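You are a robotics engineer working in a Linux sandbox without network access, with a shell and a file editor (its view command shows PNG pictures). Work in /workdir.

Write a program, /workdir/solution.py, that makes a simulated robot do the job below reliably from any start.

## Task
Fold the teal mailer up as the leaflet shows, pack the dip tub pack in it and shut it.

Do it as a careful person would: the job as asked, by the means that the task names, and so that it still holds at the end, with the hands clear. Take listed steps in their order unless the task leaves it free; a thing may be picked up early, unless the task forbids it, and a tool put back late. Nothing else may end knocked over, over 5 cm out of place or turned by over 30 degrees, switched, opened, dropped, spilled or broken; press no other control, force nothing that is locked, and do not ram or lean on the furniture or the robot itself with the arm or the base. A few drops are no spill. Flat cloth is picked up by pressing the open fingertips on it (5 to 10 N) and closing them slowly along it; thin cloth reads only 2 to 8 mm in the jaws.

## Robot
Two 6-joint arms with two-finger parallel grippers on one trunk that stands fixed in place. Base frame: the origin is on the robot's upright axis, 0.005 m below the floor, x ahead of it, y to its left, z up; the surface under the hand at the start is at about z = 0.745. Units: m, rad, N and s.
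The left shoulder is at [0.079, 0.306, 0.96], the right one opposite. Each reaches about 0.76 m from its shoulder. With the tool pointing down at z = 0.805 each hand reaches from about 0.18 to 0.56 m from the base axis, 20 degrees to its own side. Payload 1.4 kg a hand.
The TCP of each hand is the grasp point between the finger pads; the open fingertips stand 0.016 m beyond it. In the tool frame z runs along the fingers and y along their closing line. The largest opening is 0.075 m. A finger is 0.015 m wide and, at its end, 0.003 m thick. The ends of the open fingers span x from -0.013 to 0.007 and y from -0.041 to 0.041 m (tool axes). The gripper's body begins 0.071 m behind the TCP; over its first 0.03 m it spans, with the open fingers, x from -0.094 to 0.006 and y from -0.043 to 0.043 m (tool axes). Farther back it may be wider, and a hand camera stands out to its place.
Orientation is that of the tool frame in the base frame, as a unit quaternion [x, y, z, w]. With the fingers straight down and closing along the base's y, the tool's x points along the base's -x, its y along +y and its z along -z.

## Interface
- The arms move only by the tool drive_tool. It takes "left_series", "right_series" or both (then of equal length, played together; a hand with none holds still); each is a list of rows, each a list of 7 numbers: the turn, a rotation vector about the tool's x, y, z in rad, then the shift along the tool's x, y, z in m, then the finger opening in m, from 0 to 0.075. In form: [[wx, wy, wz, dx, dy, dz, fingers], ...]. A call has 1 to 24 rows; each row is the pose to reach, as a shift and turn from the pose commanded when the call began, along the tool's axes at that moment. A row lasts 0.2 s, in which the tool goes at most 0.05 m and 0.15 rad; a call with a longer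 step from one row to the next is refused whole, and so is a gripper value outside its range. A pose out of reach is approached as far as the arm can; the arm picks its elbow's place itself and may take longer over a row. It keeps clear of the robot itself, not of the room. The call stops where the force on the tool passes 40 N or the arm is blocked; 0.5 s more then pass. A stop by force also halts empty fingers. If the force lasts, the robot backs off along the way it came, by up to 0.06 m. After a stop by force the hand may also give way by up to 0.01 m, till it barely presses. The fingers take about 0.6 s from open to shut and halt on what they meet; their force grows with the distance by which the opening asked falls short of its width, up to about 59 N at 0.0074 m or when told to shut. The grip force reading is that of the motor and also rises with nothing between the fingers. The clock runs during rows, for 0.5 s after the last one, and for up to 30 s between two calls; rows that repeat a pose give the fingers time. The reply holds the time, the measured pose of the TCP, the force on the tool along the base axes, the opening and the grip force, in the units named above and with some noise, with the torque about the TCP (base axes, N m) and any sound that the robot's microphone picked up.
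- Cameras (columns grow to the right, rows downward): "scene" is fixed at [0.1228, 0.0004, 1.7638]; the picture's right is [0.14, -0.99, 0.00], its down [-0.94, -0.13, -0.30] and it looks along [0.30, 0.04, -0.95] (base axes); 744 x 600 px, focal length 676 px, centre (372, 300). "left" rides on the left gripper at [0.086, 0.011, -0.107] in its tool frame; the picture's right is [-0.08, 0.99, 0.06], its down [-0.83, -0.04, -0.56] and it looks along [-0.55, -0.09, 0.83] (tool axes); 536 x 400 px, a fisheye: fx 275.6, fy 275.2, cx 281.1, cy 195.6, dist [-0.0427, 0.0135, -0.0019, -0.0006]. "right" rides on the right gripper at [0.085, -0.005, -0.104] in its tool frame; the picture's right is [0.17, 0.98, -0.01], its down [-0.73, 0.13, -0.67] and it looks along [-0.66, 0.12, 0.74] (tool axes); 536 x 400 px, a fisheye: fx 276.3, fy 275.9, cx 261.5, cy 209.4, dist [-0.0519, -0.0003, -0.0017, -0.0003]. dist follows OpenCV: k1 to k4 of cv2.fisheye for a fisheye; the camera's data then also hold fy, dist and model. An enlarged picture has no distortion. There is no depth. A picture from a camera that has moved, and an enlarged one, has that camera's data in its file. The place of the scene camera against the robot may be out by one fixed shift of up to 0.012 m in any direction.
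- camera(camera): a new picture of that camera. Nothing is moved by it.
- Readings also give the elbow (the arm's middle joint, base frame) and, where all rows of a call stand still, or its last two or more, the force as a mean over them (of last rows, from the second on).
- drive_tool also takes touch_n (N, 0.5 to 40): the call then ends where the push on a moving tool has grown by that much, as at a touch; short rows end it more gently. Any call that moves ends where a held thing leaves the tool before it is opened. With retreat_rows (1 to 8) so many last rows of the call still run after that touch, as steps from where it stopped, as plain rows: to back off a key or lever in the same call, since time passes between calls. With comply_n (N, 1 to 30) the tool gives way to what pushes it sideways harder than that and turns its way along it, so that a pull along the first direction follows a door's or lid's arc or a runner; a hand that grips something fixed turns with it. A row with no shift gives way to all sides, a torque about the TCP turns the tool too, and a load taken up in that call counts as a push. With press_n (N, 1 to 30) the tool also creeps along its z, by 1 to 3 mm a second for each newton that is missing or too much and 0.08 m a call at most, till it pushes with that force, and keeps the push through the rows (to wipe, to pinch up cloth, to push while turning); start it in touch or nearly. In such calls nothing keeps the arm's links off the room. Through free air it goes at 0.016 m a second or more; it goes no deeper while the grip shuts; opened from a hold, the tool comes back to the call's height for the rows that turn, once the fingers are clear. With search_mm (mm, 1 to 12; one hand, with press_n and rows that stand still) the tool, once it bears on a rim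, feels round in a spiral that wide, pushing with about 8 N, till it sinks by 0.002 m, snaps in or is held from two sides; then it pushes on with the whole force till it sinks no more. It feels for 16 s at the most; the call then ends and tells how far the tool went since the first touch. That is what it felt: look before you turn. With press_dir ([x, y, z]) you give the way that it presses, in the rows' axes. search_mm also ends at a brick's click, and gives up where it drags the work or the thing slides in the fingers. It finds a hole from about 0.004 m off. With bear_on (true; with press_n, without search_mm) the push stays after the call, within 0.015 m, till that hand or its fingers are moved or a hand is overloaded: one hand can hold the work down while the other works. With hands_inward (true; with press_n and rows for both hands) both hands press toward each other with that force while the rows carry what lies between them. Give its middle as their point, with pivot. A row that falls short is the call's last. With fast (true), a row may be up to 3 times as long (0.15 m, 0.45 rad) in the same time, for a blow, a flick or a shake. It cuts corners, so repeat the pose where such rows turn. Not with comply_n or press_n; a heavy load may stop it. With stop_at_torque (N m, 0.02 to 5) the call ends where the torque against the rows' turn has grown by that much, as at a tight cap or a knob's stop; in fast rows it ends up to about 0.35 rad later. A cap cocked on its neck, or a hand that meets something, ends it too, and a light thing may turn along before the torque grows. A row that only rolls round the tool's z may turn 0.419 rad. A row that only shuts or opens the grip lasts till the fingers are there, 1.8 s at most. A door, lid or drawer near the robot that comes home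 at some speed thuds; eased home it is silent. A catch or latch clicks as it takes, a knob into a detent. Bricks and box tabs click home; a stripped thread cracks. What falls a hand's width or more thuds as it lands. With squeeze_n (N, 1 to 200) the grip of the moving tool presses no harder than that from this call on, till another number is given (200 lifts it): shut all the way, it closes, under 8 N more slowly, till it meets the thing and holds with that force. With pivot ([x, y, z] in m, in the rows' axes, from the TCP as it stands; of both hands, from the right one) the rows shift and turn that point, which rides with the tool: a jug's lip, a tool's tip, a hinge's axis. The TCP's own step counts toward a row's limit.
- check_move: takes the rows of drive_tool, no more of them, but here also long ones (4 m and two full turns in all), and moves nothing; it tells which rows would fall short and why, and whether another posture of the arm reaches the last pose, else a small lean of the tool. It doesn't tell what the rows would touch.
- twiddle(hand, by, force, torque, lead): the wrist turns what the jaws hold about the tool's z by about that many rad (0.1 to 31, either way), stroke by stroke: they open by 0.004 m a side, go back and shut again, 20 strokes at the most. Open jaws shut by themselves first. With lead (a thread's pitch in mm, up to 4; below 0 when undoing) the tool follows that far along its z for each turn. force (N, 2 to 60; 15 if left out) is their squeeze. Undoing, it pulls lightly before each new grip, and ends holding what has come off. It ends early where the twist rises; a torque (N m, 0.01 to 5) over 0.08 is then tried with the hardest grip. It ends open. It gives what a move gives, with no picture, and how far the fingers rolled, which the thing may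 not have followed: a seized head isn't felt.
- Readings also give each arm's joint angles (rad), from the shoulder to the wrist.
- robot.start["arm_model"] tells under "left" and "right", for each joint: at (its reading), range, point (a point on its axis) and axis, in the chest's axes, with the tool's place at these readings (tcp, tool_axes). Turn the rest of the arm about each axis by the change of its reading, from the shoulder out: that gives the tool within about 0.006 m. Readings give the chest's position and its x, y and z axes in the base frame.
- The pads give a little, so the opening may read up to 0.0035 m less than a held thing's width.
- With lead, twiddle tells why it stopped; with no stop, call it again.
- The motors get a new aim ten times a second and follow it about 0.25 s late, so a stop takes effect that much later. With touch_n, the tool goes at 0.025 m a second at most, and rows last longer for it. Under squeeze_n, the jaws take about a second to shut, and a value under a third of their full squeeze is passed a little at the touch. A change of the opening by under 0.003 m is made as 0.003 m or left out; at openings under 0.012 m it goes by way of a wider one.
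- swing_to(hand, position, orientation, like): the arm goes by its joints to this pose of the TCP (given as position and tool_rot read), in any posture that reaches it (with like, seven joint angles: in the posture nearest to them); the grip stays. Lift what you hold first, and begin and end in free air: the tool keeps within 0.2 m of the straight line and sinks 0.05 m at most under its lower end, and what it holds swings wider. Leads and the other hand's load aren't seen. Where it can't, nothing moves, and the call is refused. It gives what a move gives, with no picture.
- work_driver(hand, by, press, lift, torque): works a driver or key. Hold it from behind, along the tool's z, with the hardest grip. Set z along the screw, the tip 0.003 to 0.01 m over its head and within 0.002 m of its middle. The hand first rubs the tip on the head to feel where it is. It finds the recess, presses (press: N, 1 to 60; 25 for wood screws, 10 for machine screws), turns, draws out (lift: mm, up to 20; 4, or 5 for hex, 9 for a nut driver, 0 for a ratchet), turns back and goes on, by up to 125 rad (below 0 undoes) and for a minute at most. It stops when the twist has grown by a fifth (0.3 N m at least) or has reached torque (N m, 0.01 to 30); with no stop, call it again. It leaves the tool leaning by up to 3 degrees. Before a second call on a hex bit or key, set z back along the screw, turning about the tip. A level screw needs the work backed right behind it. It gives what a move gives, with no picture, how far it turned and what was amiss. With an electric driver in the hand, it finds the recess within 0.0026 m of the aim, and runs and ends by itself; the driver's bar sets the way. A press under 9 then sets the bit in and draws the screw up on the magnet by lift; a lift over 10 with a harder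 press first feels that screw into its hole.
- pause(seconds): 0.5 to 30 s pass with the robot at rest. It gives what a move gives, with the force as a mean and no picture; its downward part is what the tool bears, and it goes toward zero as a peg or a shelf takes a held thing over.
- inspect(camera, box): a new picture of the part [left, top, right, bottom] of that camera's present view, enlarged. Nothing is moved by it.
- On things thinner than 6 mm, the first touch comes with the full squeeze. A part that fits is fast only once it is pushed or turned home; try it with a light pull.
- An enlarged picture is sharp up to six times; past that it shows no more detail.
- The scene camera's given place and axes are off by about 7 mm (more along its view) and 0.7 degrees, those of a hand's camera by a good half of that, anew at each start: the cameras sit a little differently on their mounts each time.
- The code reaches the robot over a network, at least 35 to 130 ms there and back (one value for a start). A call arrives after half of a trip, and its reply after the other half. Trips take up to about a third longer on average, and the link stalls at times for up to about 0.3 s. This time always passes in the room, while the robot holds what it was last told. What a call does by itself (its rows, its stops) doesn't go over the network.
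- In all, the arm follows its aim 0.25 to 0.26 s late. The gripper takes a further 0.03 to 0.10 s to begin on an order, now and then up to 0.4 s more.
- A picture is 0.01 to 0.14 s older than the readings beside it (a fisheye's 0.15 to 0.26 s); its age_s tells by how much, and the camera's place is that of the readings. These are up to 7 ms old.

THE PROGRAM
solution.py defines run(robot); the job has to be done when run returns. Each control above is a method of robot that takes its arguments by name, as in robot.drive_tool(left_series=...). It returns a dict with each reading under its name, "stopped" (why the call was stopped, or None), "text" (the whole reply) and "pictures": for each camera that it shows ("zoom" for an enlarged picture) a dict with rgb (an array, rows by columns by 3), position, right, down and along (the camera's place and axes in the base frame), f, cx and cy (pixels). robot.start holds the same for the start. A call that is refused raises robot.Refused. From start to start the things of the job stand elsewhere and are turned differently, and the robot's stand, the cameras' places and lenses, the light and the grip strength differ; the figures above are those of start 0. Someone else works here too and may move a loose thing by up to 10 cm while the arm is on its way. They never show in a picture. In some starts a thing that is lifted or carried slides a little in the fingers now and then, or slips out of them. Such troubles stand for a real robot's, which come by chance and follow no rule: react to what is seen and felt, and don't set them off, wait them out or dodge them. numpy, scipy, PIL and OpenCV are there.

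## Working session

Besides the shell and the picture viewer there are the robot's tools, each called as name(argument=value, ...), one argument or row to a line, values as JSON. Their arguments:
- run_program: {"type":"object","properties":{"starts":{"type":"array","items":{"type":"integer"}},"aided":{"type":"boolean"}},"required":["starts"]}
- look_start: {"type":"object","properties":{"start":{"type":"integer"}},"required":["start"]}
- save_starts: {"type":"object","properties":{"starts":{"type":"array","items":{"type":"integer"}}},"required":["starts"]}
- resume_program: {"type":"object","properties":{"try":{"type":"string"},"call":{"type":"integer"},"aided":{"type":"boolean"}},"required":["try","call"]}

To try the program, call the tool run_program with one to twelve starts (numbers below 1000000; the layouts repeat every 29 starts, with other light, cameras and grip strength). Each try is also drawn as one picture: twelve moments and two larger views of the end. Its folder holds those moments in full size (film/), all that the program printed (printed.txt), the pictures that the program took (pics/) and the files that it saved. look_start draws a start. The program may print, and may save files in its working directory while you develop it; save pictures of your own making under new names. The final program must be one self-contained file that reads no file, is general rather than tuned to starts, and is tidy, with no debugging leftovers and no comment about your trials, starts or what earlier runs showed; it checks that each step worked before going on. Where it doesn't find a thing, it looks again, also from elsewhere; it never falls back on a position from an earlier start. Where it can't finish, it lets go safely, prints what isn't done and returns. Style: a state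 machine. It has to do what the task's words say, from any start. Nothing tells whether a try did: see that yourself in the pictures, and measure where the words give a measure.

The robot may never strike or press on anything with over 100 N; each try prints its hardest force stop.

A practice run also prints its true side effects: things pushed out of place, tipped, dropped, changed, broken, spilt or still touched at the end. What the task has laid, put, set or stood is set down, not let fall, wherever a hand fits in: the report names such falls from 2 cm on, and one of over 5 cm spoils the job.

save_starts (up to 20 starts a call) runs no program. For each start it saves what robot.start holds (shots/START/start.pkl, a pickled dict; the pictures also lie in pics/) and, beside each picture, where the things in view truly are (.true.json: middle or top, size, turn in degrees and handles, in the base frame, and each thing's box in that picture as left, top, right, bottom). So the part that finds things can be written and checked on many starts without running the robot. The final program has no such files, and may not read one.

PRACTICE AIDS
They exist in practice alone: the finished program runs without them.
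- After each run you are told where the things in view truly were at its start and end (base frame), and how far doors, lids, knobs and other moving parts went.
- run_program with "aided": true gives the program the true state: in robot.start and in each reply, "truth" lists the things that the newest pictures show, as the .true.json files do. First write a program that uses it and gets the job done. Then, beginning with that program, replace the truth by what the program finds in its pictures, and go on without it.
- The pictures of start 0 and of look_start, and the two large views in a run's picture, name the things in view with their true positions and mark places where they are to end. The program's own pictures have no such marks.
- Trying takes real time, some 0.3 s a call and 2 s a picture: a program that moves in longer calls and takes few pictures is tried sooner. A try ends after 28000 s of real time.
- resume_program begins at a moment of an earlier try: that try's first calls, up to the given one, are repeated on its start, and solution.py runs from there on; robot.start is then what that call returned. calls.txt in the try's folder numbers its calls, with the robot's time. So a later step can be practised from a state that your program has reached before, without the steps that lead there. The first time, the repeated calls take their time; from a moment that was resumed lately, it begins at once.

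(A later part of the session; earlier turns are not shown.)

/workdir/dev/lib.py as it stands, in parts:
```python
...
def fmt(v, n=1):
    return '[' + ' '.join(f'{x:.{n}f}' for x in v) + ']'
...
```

View /workdir/start0/pics/000_scene.png

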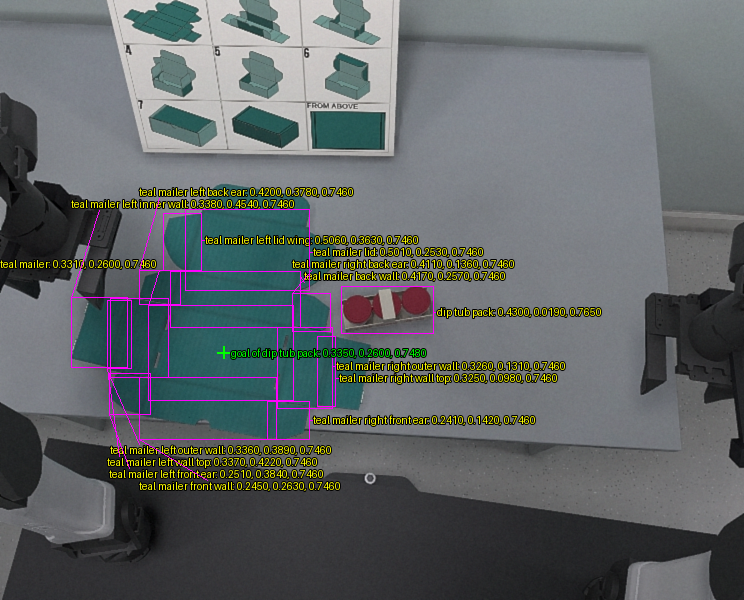

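```bash
cd /workdir && ls view | head -50; cat dev/flatfit.py dev/t1.py dev/t3.py; ls runs/028_start1 runs/028_start1/film; cat runs/028_start1/printed.txt
```

```text
a.jpg
all0.jpg
all1.jpg
all2.jpg
cal.pkl
from scipy.optimize import least_squares
from scipy import ndimage

def outline_samples(dims, spacing=0.005):
    """(panel, edge, fraction) of points on the flat blank's free edges."""
    P = panels(*dims)
    polys = [np.float32(v[3]) for v in P.values()]
    out = []
    for name, v in P.items():
        poly = np.array(v[3])
        for i in range(len(poly)):
            d = poly[(i + 1) % len(poly)] - poly[i]
            n = int(np.linalg.norm(d) / spacing)
            nrm = unit([d[1], -d[0]])
            for t in (np.arange(n) + 0.5) / max(n, 1):
                if all(cv2.pointPolygonTest(q, tuple(map(float, poly[i] + t * d + k * nrm)), False) < 0 for q in polys for k in (0.001, 0.007)):
                    out.append((name, i, t))
    return out

def flat_points(dims, samples):
    P = panels(*dims)
    A = np.array([P[n][3][i] for n, i, t in samples]); B = np.array([P[n][3][(i + 1) % len(P[n][3])] for n, i, t in samples])
    t = np.array([s[2] for s in samples])[:, None]
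    d = (B - A) / np.linalg.norm(B - A, axis=1, keepdims=True)
    z = np.zeros((len(A), 1))
    return np.hstack([A + t * (B - A), z]), np.hstack([d, z]), np.hstack([d[:, 1:], -d[:, :1], z])

def find_edges(cam, uv, nrm, reach):
    """Offset along nrm of the nearest change from teal to a light ground, NaN where there is none."""
    ks = np.arange(-reach - 4, reach + 4.1, 0.5)
    g = (uv[:, None] + ks[None, :, None] * nrm[:, None]).astype(np.float32)
    im = cv2.GaussianBlur(cam.rgb.astype(np.float32), (0, 0), 0.7)
    col = cv2.remap(im, g[..., 0], g[..., 1], cv2.INTER_LINEAR, borderValue=0)
    t = tealness(col); red = col[..., 0]
    ins, outs = slice(0, -12), slice(12, None)
    ok = (t[:, ins] > 0.3) & (t[:, outs] < 0.25) & (red[:, outs] > 1.6 * red[:, ins] + 8)
    mid = (red[:, ins] + red[:, outs]) / 2
    r0, r1 = red[:, 6:-6] - mid, red[:, 7:-5] - mid
    ok &= (r0 <= 0) & (r1 > 0)
    off = ks[6:-6] + 0.5 * r0 / np.minimum(r0 - r1, -1e-6)
    off = np.where(ok, off, np.inf)
    best = off[np.arange(len(uv)), np.abs(off).argmin(1)]
    return np.where(np.isfinite(best), best, np.nan)

def fit_flat(cam, R, t, dims, free_dims=False, reaches=(30, 20, 10, 5, 3), prior=(0.02, 0.06)):
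    """Pose of the flat blank in the frame in which cam is given."""
    samples = outline_samples(dims)
    x = np.zeros(9)
    def pose(x):
        Rc = rotv(x[3:6])
        return Rc @ R, t + x[:3]
    def pts(x):
        X, D, N = flat_points(np.array(dims) + x[6:], samples) if free_dims else base
        Rm, tm = pose(x)
        X, N = X @ Rm.T + tm, N @ Rm.T
        X = X + np.where(((cam.p - X) * N).sum(1) > 0, -1, 1)[:, None] * Rm[:, 2] * CARD / 2
        return X, D @ Rm.T, N
    base = flat_points(dims, samples)
    for reach in reaches:
        X, D, N = pts(x)
        uv = cam.project(X); d = cam.project(X + 1e-4 * D) - uv
        n = np.c_[d[:, 1], -d[:, 0]]; n /= np.linalg.norm(n, axis=1, keepdims=True)
        n *= np.sign(((cam.project(X + 1e-4 * N) - uv) * n).sum(1))[:, None]
        off = find_edges(cam, uv, n, reach); m = np.isfinite(off)
        tgt = uv[m] + off[m, None] * n[m]
        sig = np.r_[[prior[0]] * 3, [prior[1]] * 3, [0.01] * 3]
        f = lambda x: np.r_[((cam.project(pts(x)[0][m]) - tgt) * n[m]).sum(1), x / sig]
        x = least_squares(f, x, loss='cauchy', f_scale=max(0.7, reach / 5), x_scale=sig).x
    res = f(x)[:-9]
    return *pose(x), np.array(dims) + x[6:], m.sum(), np.median(np.abs(res)) if m.any() else 9
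import sys; sys.path.insert(0,'dev')
from lib import *
APEX=np.array([.006,.0015,.0155])
def find_tip(cam, tip, root):
    """Pixel of the end of the dark finger that runs from root to about tip."""
    along = unit(tip - root); across = np.array([-along[1], along[0]])
    s, t = np.mgrid[-45:30:0.25, -40:40:0.25]
    grid = (tip + s[..., None] * along + t[..., None] * across).astype(np.float32)
    im = cv2.remap(cv2.GaussianBlur(cam.rgb[..., 1].astype(np.float32), (0, 0), 0.6), grid[..., 0], grid[..., 1], cv2.INTER_CUBIC)
    dark = np.percentile(im[:40], 10)
    level = dark + 0.35 * (np.percentile(im[-100:], 20) - dark)
    for _ in range(2):
        lab = cv2.connectedComponents((im < level).astype(np.uint8))[1]
        mask = lab == np.bincount(lab[:40].ravel(), minlength=2)[1:].argmax() + 1
        end = mask & (s > s[mask].max() - 2.5)
        near = (np.hypot(s - s[end].mean(), t - t[end].mean()) < 6) & ~mask
        level = dark + 0.45 * (np.median(im[near]) - dark)
    return grid[end].mean(0), end.sum() / 16
out=[]
for n in range(29):
    s=pickle.load(open(f'shots/{n}/start.pkl','rb'))
    for side in SIDES:
        cam=Cam(s['pictures'][side]); p=np.array(s[side+'_position']); R=Rot.from_quat(s[side+'_tool_rot']).as_matrix()
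        X=np.array([APEX*[1,sg,1]+[0,sg*.0375,0] for sg in (-1,1)])
        f=[find_tip(cam,cam.project(p+R@x),cam.project(p+R@(x+[-.004,.002*np.sign(x[1]),-.012]))) for x in X]
        uv=np.array([a for a,_ in f])
        r=least_squares(lambda d:(cam.project(p+(X+d)@R.T)-uv).ravel(),np.zeros(3))
        out.append([n,*r.x*1000,np.abs(r.fun).max(),f[0][1],f[1][1]])
out=np.array(out); ok=(out[:,5:].max(1)<16)&(out[:,4]<2)
print(out[~ok].round(1)); print(ok.sum(),out[ok].mean(0).round(2),out[ok].std(0).round(2)); print(out[2:4].round(1))
import sys; sys.path.insert(0,'dev')
from lib import *
res=pickle.load(open('view/cal.pkl','rb'))
def grav(k,q):
    p,R,pts,ax=k.frames(q)
    ms=[(1.3,(pts[1]+pts[2])/2*.4+.6*pts[2],2),(1.0,(pts[2]+pts[3])/2,3),(.45,pts[4],4),(.4,pts[5],5),(.7,p+R@[-.035,0,-.1],6)]
    return np.array([sum(ax[i]@np.cross(x-pts[i],[0,0,-9.81*m]) for m,x,n in ms if i<n) for i in range(6)])
for key,(k,out) in res.items():
    line=f'{key} '
    for mode in ('const','grav','back','all'):
        A=[];y=[]
        for i,o in enumerate(out):
            q=o[:6]; p,R,J=k.jac(q); pt,Rt=k.fk(q+o[6:12]); g=grav(k,q)
            way=np.sign(q-out[i-1][:6])*(i>0)
            B=[np.eye(6)*.03]
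            if mode in('grav','all'): B.append(np.diag(g*[0,.002,.002,.008,.008,.008]))
            if mode in('back','all'): B.append(np.diag(np.where(np.abs(g)>.05,np.sign(g),-way))*.003)
            M=np.hstack([J@np.hstack(B),np.vstack([np.eye(3)*.0007,np.zeros((3,3))])])
            w=1/np.array([.001]*3+[.005]*3)
            A.append(M*w[:,None]); y.append(np.r_[pt-p,logR(Rt@R.T)]*w)
        A=np.array(A);y=np.array(y); errs=[]
        for i in range(len(A)):
            m=np.arange(len(A))!=i; a=A[m].reshape(-1,A.shape[2]); x=np.linalg.solve(a.T@a+np.eye(a.shape[1]),a.T@y[m].ravel())
            errs.append(A[i]@x-y[i])
        errs=np.array(errs); line+=f'{mode} {fmt(np.sqrt((errs[:,:3]**2).mean(0)))} r{5*np.sqrt((errs[:,3:]**2).mean()):.1f} | '
    print(line); print('    ',fmt(x[7:12]),fmt(x[12:18]), fmt(np.linalg.norm(errs[:,:3],axis=1)))
runs/028_start1:
calls.txt
film
film.png
log.pkl
mark_drag.pkl
pics
printed.txt
solution.py

runs/028_start1/film:
00_0s.png
01_9s.png
02_9s.png
03_14s.png
04_14s.png
05_19s.png
06_19s.png
07_25s.png
08_25s.png
09_34s.png
10_34s.png
11_34s.png
['[-1 -13 10 -5 -2 -10]', '[-2 -20 12 -17 -12 52]']
drag l[69 3 3] e[9 -7 2] F[-7 3 -13] r[63 9 2] e[3 -1 1] F[0 1 -6] m[-11 2 0]-90 
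MARK drag 12 t=19
push l[53 61 4] e[3 -11 3] F[-3 2 -16] r[143 70 -1] e[0 -3 0] F[-3 0 -1] m[0 1 0]-90 
ear15 r[139 70 7] e[-3 0 -5] F[-2 0 2] m[1 1 0]-90 Rbe=8 
ear30 r[129 71 19] e[-7 0 -4] F[0 -1 3] m[1 1 0]-90 Rbe=0 
ERR RuntimeError("CHECK left hand would fall short: ro(row 8: the arm would meet the robot's body; short by 0.007 m and 0.0 rad; no clear postur of 36") back_wall b.go(step=8,right=[P([e+ear+20,w+22,25]),P([e+ear+20,w+38,25],aim(0,28))], left=[P(),P([50
err l[-16 -24 37] e[54 67 -3] F[-81 18 -114] r[161 87 21] e[1 -2 -4] F[0 0 0] m[2 4 0]-91 
```

```bash
cd /workdir && cat dev/ortho.py && python3 dev/ortho.py; ls -la view; cat shots/1/pics/*scene*.true.json | head -120
```

```text
import sys,json,glob; sys.path.insert(0,'dev')
from lib import *
tiles=[]
for n in range(29):
    s=pickle.load(open(f'shots/{n}/start.pkl','rb')); cam=Cam(s['pictures']['scene'])
    r=0.0045
    xs=np.arange(0.95,0.05,-r); ys=np.arange(0.62,-0.58,-r)
    G=np.stack(np.meshgrid(xs,ys,indexing='ij')+(np.full((len(xs),len(ys)),0.74),),-1) if isinstance(np.meshgrid(xs,ys),tuple) else None
    uv=cam.project(G).astype(np.float32)
    im=cv2.remap(cv2.GaussianBlur(cam.rgb,(0,0),0.8),uv[...,0],uv[...,1],cv2.INTER_LINEAR)
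    px=lambda x,y:(int((0.62-y)/r),int((0.95-x)/r))
    cv2.drawMarker(im,px(0.38,0),(255,255,0),0,10)
    for y in (-.3,.3): cv2.circle(im,px(.06,y),int(.5/r),(255,128,0),1)
    cv2.putText(im,str(n),(3,16),0,0.55,(255,255,0),2)
    tiles.append(im)
tiles.append(tiles[0]*0)
cv2.imwrite('view/a.jpg',np.vstack([np.hstack(tiles[i:i+6]) for i in range(0,30,6)])[...,::-1])
total 1728
drwxr-xr-x 2 agent agent   4096 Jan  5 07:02 .
drwxr-xr-x 9 agent agent   4096 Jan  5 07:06 ..
-rw-r--r-- 1 agent agent 562283 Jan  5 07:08 a.jpg
-rw-r--r-- 1 agent agent 458605 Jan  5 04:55 all0.jpg
-rw-r--r-- 1 agent agent 494986 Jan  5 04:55 all1.jpg
-rw-r--r-- 1 agent agent 211320 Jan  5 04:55 all2.jpg
-rw-r--r-- 1 agent agent  25657 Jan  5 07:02 cal.pkl
{"time_s": 0.0, "things": [{"name": "teal mailer", "centre": [0.304, 0.076, 0.737], "size": [0.192, 0.102, 0.003], "yaw": -93.0, "tilt": 0, "foot_top_z": [0.735, 0.738], "box": [205, 332, 330, 402]}, {"name": "dip tub pack", "centre": [0.604, -0.197, 0.756], "size": [0.135, 0.047, 0.04], "yaw": 151.0, "tilt": 0, "foot_top_z": [0.735, 0.776], "box": [402, 147, 463, 229]}, {"name": "teal mailer inside", "top": [0.308, 0.076, 0.738], "size": [0.147, 0.075], "yaw": -93.0}, {"name": "teal mailer left outer wall", "centre": [0.311, 0.199, 0.737], "moves": "turns", "axis": [1.0, -0.05, 0.0], "pivot": [0.309, 0.172, 0.737], "now": -0.0, "shut_open": [90.0, 0.0], "box": [170, 331, 211, 397]}, {"name": "teal mailer left front ear", "centre": [0.234, 0.195, 0.737], "handles": [[0.238, 0.212, 0.737]], "moves": "turns", "axis": [1.0, -0.05, 0.0], "pivot": [0.231, 0.173, 0.737], "now": -0.0, "shut_open": [90.0, 0.0], "box": [174, 398, 206, 430]}, {"name": "teal mailer left wall top", "centre": [0.313, 0.229, 0.737], "moves": "turns", "axis": [1.0, -0.05,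 0.0], "pivot": [0.312, 0.226, 0.737], "now": 0.0, "shut_open": [90.0, 0.0], "box": [166, 333, 177, 394]}, {"name": "teal mailer left back ear", "centre": [0.387, 0.187, 0.737], "handles": [[0.385, 0.204, 0.737]], "moves": "turns", "axis": [1.0, -0.05, 0.0], "pivot": [0.388, 0.164, 0.737], "now": 0.0, "shut_open": [90.0, 0.0], "box": [184, 302, 216, 331]}, {"name": "teal mailer left inner wall", "centre": [0.314, 0.259, 0.737], "handles": [[0.315, 0.278, 0.737]], "moves": "turns", "axis": [1.0, -0.05, 0.0], "pivot": [0.313, 0.232, 0.737], "now": 0.0, "shut_open": [90.0, 0.0], "box": [132, 333, 173, 393]}, {"name": "teal mailer front wall", "centre": [0.227, 0.08, 0.737], "moves": "turns", "axis": [0.05, 1.0, 0.0], "pivot": [0.253, 0.079, 0.737], "now": -0.0, "shut_open": [90.0, 0.0], "box": [203, 397, 325, 436]}, {"name": "teal mailer back wall", "centre": [0.382, 0.072, 0.737], "moves": "turns", "axis": [-0.05, -1.0, 0.0], "pivot": [0.355, 0.073, 0.737], "now": -0.0, "shut_open": [90.0, 0.0], "box": [213, 300, 331, 337]}, {"name": "teal mailer left lid wing", "centre": [0.465, 0.171, 0.737], "handles": [[0.476, 0.189, 0.737]], "moves": "turns", "axis": [1.0, -0.05, 0.0], "pivot": [0.462, 0.152, 0.737], "now": 0.0, "shut_open": [90.0, 0.0], "box": [205, 248, 226, 299]}, {"name": "teal mailer lid", "centre": [0.459, 0.068, 0.737], "moves": "turns", "axis": [-0.05, -1.0, 0.0], "pivot": [0.409, 0.07, 0.737], "now": -0.0, "shut_open": [90.0, 0.0], "box": [221, 243, 329, 304]}, {"name": "teal mailer right outer wall", "centre": [0.298, -0.047, 0.737], "moves": "turns", "axis": [-1.0, 0.05, 0.0], "pivot": [0.299, -0.02, 0.737], "now": -0.0, "shut_open": [90.0, 0.0], "box": [327, 336, 365, 403]}, {"name": "teal mailer right front ear", "centre": [0.221, -0.035, 0.737], "handles":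 [[0.224, -0.053, 0.737]], "moves": "turns", "axis": [-1.0, 0.05, 0.0], "pivot": [0.221, -0.012, 0.737], "now": -0.0, "shut_open": [90.0, 0.0], "box": [323, 403, 355, 435]}, {"name": "teal mailer right back ear", "centre": [0.375, -0.043, 0.737], "handles": [[0.371, -0.061, 0.737]], "moves": "turns", "axis": [-1.0, 0.05, 0.0], "pivot": [0.378, -0.021, 0.737], "now": 0.0, "shut_open": [90.0, 0.0], "box": [328, 306, 359, 336]}, {"name": "teal mailer right wall top", "centre": [0.296, -0.077, 0.737], "moves": "turns", "axis": [-1.0, 0.05, 0.0], "pivot": [0.296, -0.074, 0.737], "now": 0.0, "shut_open": [90.0, 0.0], "box": [362, 340, 368, 401]}]}
```

View /workdir/view/a.jpg

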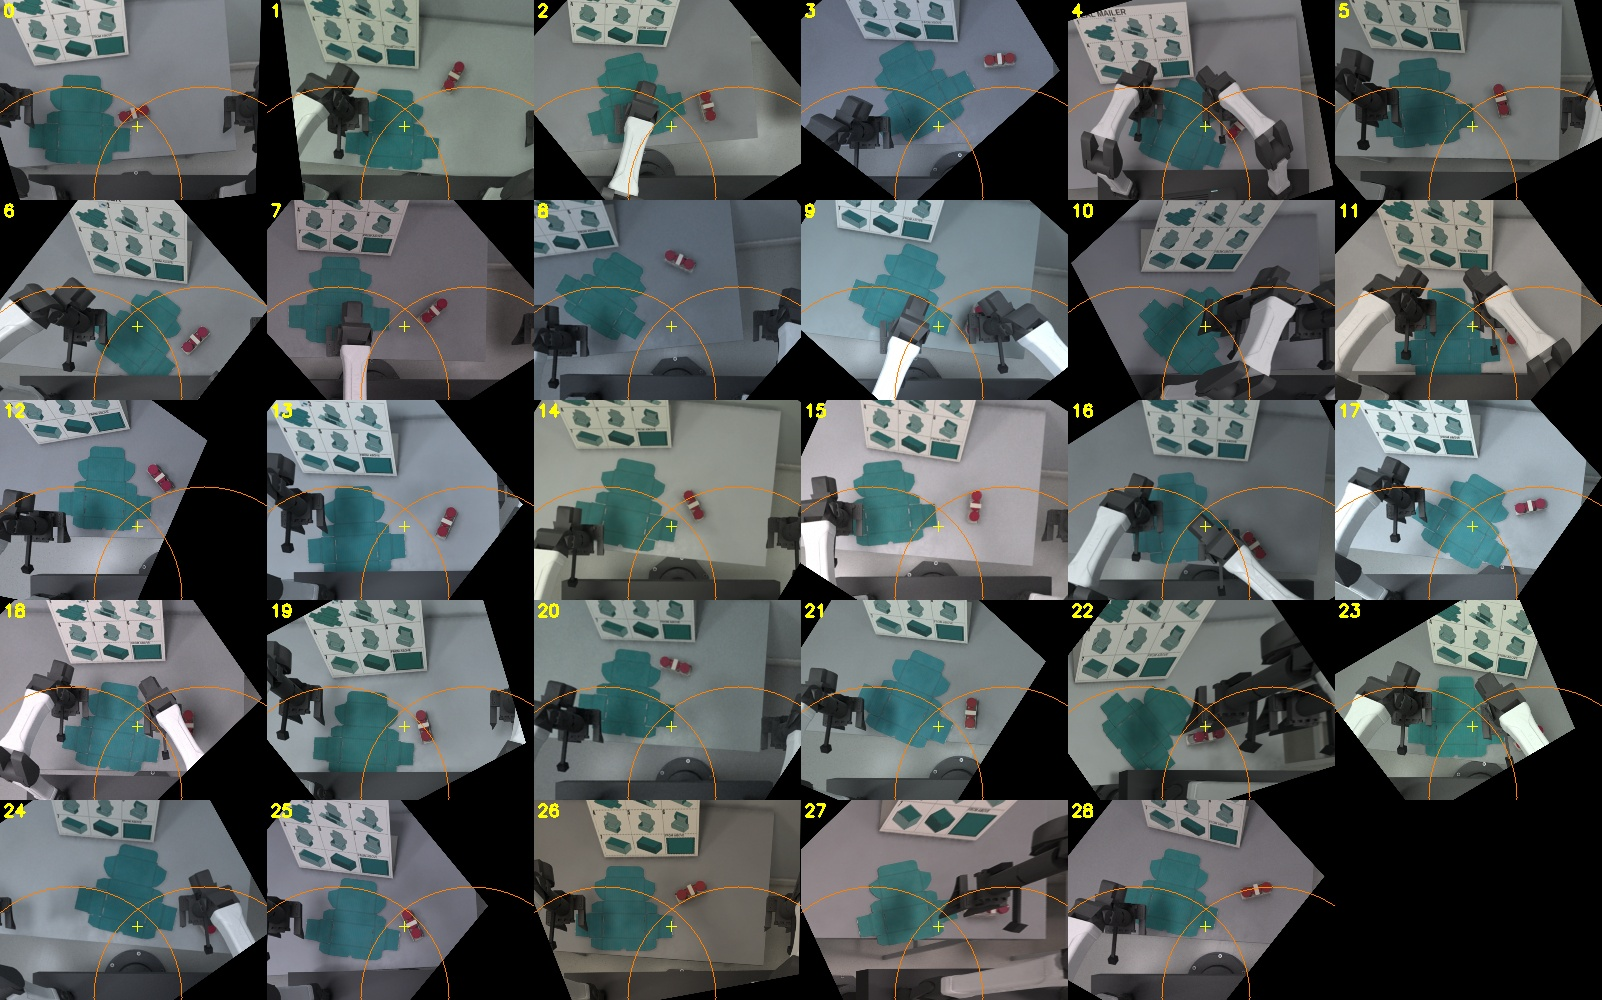

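```bash
cd /workdir && cat > dev/t5.py <<'E'
import sys,glob; sys.path.insert(0,'dev')
from lib import *
for f in sorted(glob.glob('runs/028*/log.pkl')):
    log,data=pickle.load(open(f,'rb')); print(f)
    for s,qc,q,way,F in sorted(data,key=lambda d:d[0]):
        print(s[0],fmt(q,2),fmt((qc-q)*1000,0),fmt(way,0),fmt(F,0))
E
python3 dev/t5.py; cat runs/028_start24/printed.txt runs/028_start11/printed.txt; head -c 1500 runs/027_start1/calls.txt; cat dev/e9.py | head -30
```

```text
runs/028_start1/log.pkl
l [0.31 0.16 2.31 0.36 1.21 0.37] [8 9 15 -18 -13 10] [1 1 1 -1 -1 1] [0 0 0]
l [0.31 0.45 2.42 0.01 1.21 0.37] [6 46 11 -61 15 1] [1 1 1 -1 -1 1] [0 0 -4]
l [0.48 0.57 2.18 0.04 1.29 0.60] [24 46 -7 -68 31 16] [1 1 -1 1 1 1] [1 -2 -4]
l [0.50 0.33 2.11 0.30 1.31 0.61] [6 -11 -16 19 9 5] [1 -1 -1 1 1 1] [0 0 0]
l [0.46 0.67 2.00 0.02 1.19 -0.09] [1 87 33 17 60 -21] [-1 1 1 -1 -1 -1] [0 0 -10]
r [0.73 0.34 2.09 0.27 1.39 0.95] [4 18 10 -15 -13 7] [1 1 1 -1 -1 1] [0 0 0]
r [0.73 0.58 2.18 -0.02 1.37 0.96] [8 57 14 -31 25 -6] [1 1 1 -1 -1 1] [0 0 -4]
r [0.47 0.57 2.19 0.00 1.26 0.66] [-9 8 -7 19 41 -22] [-1 -1 -1 1 -1 -1] [1 -2 -4]
r [0.47 0.33 2.11 0.31 1.26 0.65] [5 -16 -18 25 -12 1] [1 -1 -1 1 -1 -1] [0 0 0]
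r [0.37 0.69 1.85 0.41 1.55 0.41] [1 14 7 -13 7 2] [1 1 1 -1 1 1] [0 0 0]
r [0.38 0.70 1.84 0.41 1.55 0.41] [16 25 -15 -27 -31 20] [1 1 -1 1 1 1] [-0 3 -1]
r [0.39 0.67 1.84 0.41 1.54 0.42] [15 -33 -15 -1 -21 17] [1 -1 -1 1 1 1] [-0 3 -1]
r [0.40 0.65 1.83 0.44 1.53 0.44] [8 -25 -19 18 -7 6] [1 -1 -1 1 1 1] [-0 3 -1]
runs/028_start11/log.pkl
l [0.24 -0.04 2.56 0.28 1.19 0.37] [3 -18 14 -15 -11 6] [1 -1 1 -1 -1 1] [0 0 0]
r [0.86 0.34 2.13 0.17 1.37 0.94] [2 17 10 -11 -11 8] [1 1 1 -1 -1 1] [0 0 0]
runs/028_start24/log.pkl
l [0.24 0.68 1.51 0.70 1.13 0.13] [3 22 -15 -8 -16 8] [1 1 -1 -1 -1 1] [0 0 0]
l [0.24 0.85 1.61 0.48 1.13 0.13] [3 48 12 -42 14 -0] [1 1 1 -1 -1 1] [0 0 -4]
l [0.39 0.76 1.79 0.19 1.25 0.51] [19 2 23 -6 1 17] [1 -1 1 -1 1 1] [-0 -2 -4]
l [0.39 0.57 1.71 0.46 1.24 0.51] [6 -19 -11 17 -13 12] [1 -1 -1 1 -1 1] [0 0 0]
l [0.35 0.65 1.57 0.58 1.19 0.36] [-7 24 -20 13 -19 -17] [-1 1 -1 1 -1 -1] [0 0 0]
l [0.35 0.83 1.66 0.36 1.18 0.35] [-2 48 16 -31 22 -14] [-1 1 1 -1 -1 -1] [0 0 -4]
l [0.39 0.76 1.80 0.20 1.25 0.51] [25 9 20 13 3 16] [1 -1 1 -1 1 1] [-1 -2 -4]
l [0.39 0.56 1.72 0.46 1.24 0.52] [6 -13 -16 18 -14 8] [1 -1 -1 1 -1 1] [0 0 0]
l [0.37 0.97 1.37 0.39 1.09 -0.27] [-1 87 43 14 65 -22] [-1 1 1 -1 -1 -1] [0 0 -10]
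l [0.78 0.52 2.21 -0.32 1.24 0.16] [5 -25 14 -22 11 8] [1 -1 1 -1 1 1] [0 0 0]
l [0.77 0.62 2.23 -0.45 1.22 0.16] [10 88 31 94 51 -10] [1 1 1 -1 -1 1] [0 0 -10]
r [0.54 0.58 1.71 0.38 1.38 0.94] [5 23 -12 -23 -10 16] [1 1 -1 -1 -1 1] [0 0 0]
r [0.54 0.76 1.79 0.15 1.39 0.94] [3 56 21 -33 29 2] [1 1 1 -1 1 1] [0 0 -4]
r [0.38 0.76 1.80 0.20 1.22 0.58] [-7 3 1 37 43 -29] [-1 -1 -1 1 -1 -1] [-0 -2 -4]
r [0.38 0.56 1.72 0.46 1.23 0.58] [8 -15 -16 15 12 -6] [1 -1 -1 1 1 -1] [0 0 0]
r [0.41 0.56 1.75 0.41 1.28 0.73] [7 -28 12 -18 13 16] [1 -1 1 -1 1 1] [0 0 0]
r [0.41 0.74 1.84 0.17 1.29 0.73] [6 50 16 -29 32 3] [1 1 1 -1 1 1] [0 0 -4]
r [0.38 0.76 1.81 0.21 1.21 0.58] [-7 47 1 45 39 -26] [-1 1 -1 1 -1 -1] [-1 -2 -4]
r [0.38 0.57 1.70 0.46 1.22 0.58] [5 -22 2 8 14 -9] [1 -1 -1 1 1 -1] [0 0 0]
r [0.27 0.87 1.47 0.56 1.55 0.42] [11 19 1 -10 10 8] [1 1 1 -1 1 1] [0 0 0]
r [0.28 0.89 1.46 0.56 1.54 0.43] [19 26 -18 -25 -29 19] [1 1 -1 1 1 1] [0 3 -1]
r [0.28 0.86 1.48 0.56 1.55 0.43] [22 -35 -12 -4 -27 25] [1 -1 -1 1 1 1] [0 3 -1]
r [0.31 0.84 1.46 0.59 1.54 0.45] [5 -30 -17 13 -8 14] [1 -1 -1 1 1 1] [0 3 -1]
r [-0.09 1.18 1.21 0.69 0.47 0.10] [-3 27 -19 15 -18 -11] [-1 1 -1 1 -1 -1] [0 0 0]
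r [-0.07 1.23 1.20 0.61 0.47 0.14] [6 22 -8 -14 -15 9] [1 1 -1 -1 -1 1] [0 0 0]
r [0.04 1.20 1.28 0.32 0.51 0.39] [25 -24 8 11 -2 11] [1 -1 1 -1 1 1] [0 0 0]
r [0.09 1.16 1.30 0.32 0.51 0.45] [7 -31 13 -21 8 12] [1 -1 1 -1 1 1] [0 0 0]
r [0.09 1.08 1.41 0.28 0.51 0.46] [8 -30 6 -13 -16 11] [1 -1 1 -1 -1 1] [0 0 0]
r [0.10 1.00 1.55 0.21 0.51 0.47] [9 -31 8 -16 13 16] [1 -1 1 -1 1 1] [0 0 0]
r [0.11 0.95 1.68 0.12 0.51 0.48] [10 -31 11 -22 17 19] [1 -1 1 -1 1 1] [0 0 0]
r [0.12 0.95 1.77 0.02 0.51 0.51] [11 14 11 -23 17 12] [1 1 1 -1 1 1] [0 0 0]
r [-0.06 1.10 1.34 0.58 0.48 0.16] [-4 24 -12 12 -21 -14] [-1 1 -1 1 -1 -1] [0 0 0]
['[3 1 10 -1 -2 13]', '[-1 -17 12 11 -5 -15]']
drag l[63 13 2] e[3 3 1] F[-3 0 -4] r[64 6 0] e[4 -4 -1] F[0 0 -6] m[-14 10 0]-98 
drag l[66 12 3] e[6 2 2] F[-4 -1 -6] r[62 2 -1] e[2 -8 -2] F[1 0 -6] m[-8 8 0]-97 
MARK drag 20 t=26
push l[51 69 0] e[1 -9 -1] F[-1 2 -13] r[157 75 -2] e[1 -5 -1] F[-3 0 0] m[0 1 0]-96 
ear15 r[156 76 6] e[1 1 -5] F[-3 -1 0] m[0 1 0]-96 Rbe=7 
ear30 r[141 72 18] e[-9 -2 -7] F[0 -1 3] m[0 1 0]-97 Rbe=0 
rel m[1 2 0]-97 
under l[-71 -111 4] e[-1 -9 3] F[-4 3 -17] r[114 104 0] e[9 9 -2] F[-3 -2 0] m[-17 -17 0]-84 
b30 r[90 93 14] e[2 -1 -3] F[-1 1 0] m[-18 -18 0]-83 
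b60 r[91 80 29] e[2 -2 -4] F[-1 0 0] m[-18 -18 0]-83 
b90 r[91 60 36] e[2 -2 -4] F[-1 0 0] m[-18 -18 0]-83 
b120 r[91 40 33] e[2 -2 -3] F[-1 1 0] m[-18 -18 0]-83 
b150 r[91 23 19] e[3 -2 -4] F[-2 1 0] m[-18 -18 0]-83 
held l[-71 -111 4] e[-1 -9 3] F[-4 3 -17] r[91 23 19] e[3 -2 -4] F[-2 1 0] m[-18 -18 0]-83 
rel m[-18 -18 0]-83 B=0 
MARK back 52 t=73
['[-2 -19 13 9 -10 -11]', '[-1 -13 10 11 -7 -18]']
ERR RuntimeError("CHECK left hand would fall short: ro(row 2: the arm would meet the robot's body; short by 0.01 m and 0.0 rad; no clear posture of 6") drag b.go(**{s:[P([u,v,8]),P([u,v,1],F=[0,0,-4])] for s in SIDES})
err l[59 8 89] e[-1 -2 88] F[-47 25 -92] r[60 8 90] e[0 -2 89] F[-30 10 -39] m[0 0 0]-89 
1 0.1 s check_move
2 5.4 s drive_tool
3 6.8 s drive_tool
4 6.8 s check_move
5 10.0 s drive_tool
6 10.0 s camera
7 10.1 s check_move
8 15.5 s drive_tool
9 20.2 s drive_tool
10 20.3 s camera
11 20.3 s check_move
12 25.7 s drive_tool
13 25.8 s camera
14 25.8 s check_move
15 30.4 s drive_tool
16 30.4 s camera
17 30.5 s check_move
18 33.5 s drive_tool
19 33.5 s camera
20 33.6 s check_move
21 36.9 s drive_tool
22 37.0 s camera
23 37.1 s check_move
24 40.6 s drive_tool
25 40.7 s camera
26 40.7 s check_move
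27 44.9 s drive_tool
28 44.9 s camera
29 45.0 s check_move
30 49.5 s drive_tool
31 49.6 s camera
32 49.7 s check_move
33 52.8 s drive_tool
34 52.9 s camera
35 52.9 s check_move
36 57.6 s drive_tool
37 57.6 s camera
38 57.7 s check_move
39 61.5 s drive_tool
40 61.5 s camera
41 61.6 s check_move
42 66.9 s drive_tool
43 68.0 s drive_tool
44 68.0 s camera
45 68.1 s check_move
46 73.5 s drive_tool
47 74.2 s drive_tool
48 74.3 s camera
49 74.3 s check_move
50 76.3 s drive_tool
51 76.3 s camera
52 76.4 s check_move
53 79.8 s drive_tool
54 79.8 s camera
55 79.9 s check_move
56 83.0 s drive_tool
57 83.1 s camera
58 83.1 s check_move
59 85.1 s drive_tool
60 85.2 s check_move
61 90.5 s drive_tool
62 96.0 s drive_tool
63 96.0 s check_move
64 101.4 s drive_tool
65 104.7 s drive_tool
66 104.8 s camera
67 104.8 s check_move
68 109.0 s drive_tool
69 109.0 s camera
70 109.1 s check_move
71 114.5 s drive_tool
72 115.8 s drive_tool
73 115.9 s camera
74 115.9 s check_move
75 118.5 s drive_tool
76 118HULL = np.array([[.006,.04,.016],[.006,-.04,.016],[-.094,.06,-.044],[-.094,-.06,-.044],[.105,.02,-.1],[.105,-.02,-.1],[.105,0,-.135],[-.08,.05,-.2],[-.08,-.05,-.2],[0,.066,-.07],[0,-.066,-.07]])
def run(robot):
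    r = robot.start; rng = np.random.default_rng(1)
    T = {t['name']: t for t in r['truth']}; c = np.array(T['teal mailer']['centre'])
    kin = {s: Kin(r, s) for s in SIDES}
    Q = lambda r, s: np.array(r[s + '_joint angles'])[Kin.USED]
    qc = {s: Q(r, s) for s in SIDES}
    def move(s, q1):
        k = kin[s]; q0 = qc[s]
        n = int(np.ceil(max(np.abs(q1 - q0)[:3].sum() / .07, np.abs(q1 - q0).sum() / .14))) + 1
        path = [q0 + (q1 - q0) * t for t in np.arange(1, n + 1) / n] + [q1]
        def rows(qs):
            p0, R0 = k.fk(qc[s]); return {s + '_series': [[*map(float, logR(R0.T @ R)), *map(float, R0.T @ (p - p0)), .075] for p, R in map(k.fk, qs)]}
        if 'short' in robot.check_move(**rows(path[::-1][::int(np.ceil(len(path)/24))][::-1]))['text']: return None
        for i in range(0, len(path), 24):
            r = robot.drive_tool(**rows(path[i:i + 24])); qc[s] = path[i:i + 24][-1]
            assert not r['stopped'], r['stopped']
        return r
    park = {s: kin[s].ik(np.array([.15, g * .55, .99]), tool_frame([0, 0, -1], [-.5, -g, 0]), qc[s])[0] for s, g in zip(SIDES, (1, -1))}
    for s in SIDES: move(s, park[s])
    log = []
    scene = robot.camera(camera='scene')['pictures']['scene']
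    for s, g in zip(SIDES, (1, -1)):
        n = 0
        for _ in range(20000):
            az, el = np.radians([rng.uniform(-10, 110), rng.uniform(25, 90)])
            z = np.array([np.cos(az) * np.cos(el), -g * np.sin(az) * np.cos(el), -np.sin(el)])
            R = tool_frame(z, [-1, 0, 0]) @ rotv([0, 0, rng.uniform(-1.7, 1.7)])
            p = np.array([rng.uniform(.27, .5), rng.uniform(-.15, .15) + .05 * g + .5 * c[1], c[2] + rng.uniform(.07, .12)])
            camp = p + R @ [.085, 0, -.105]
```

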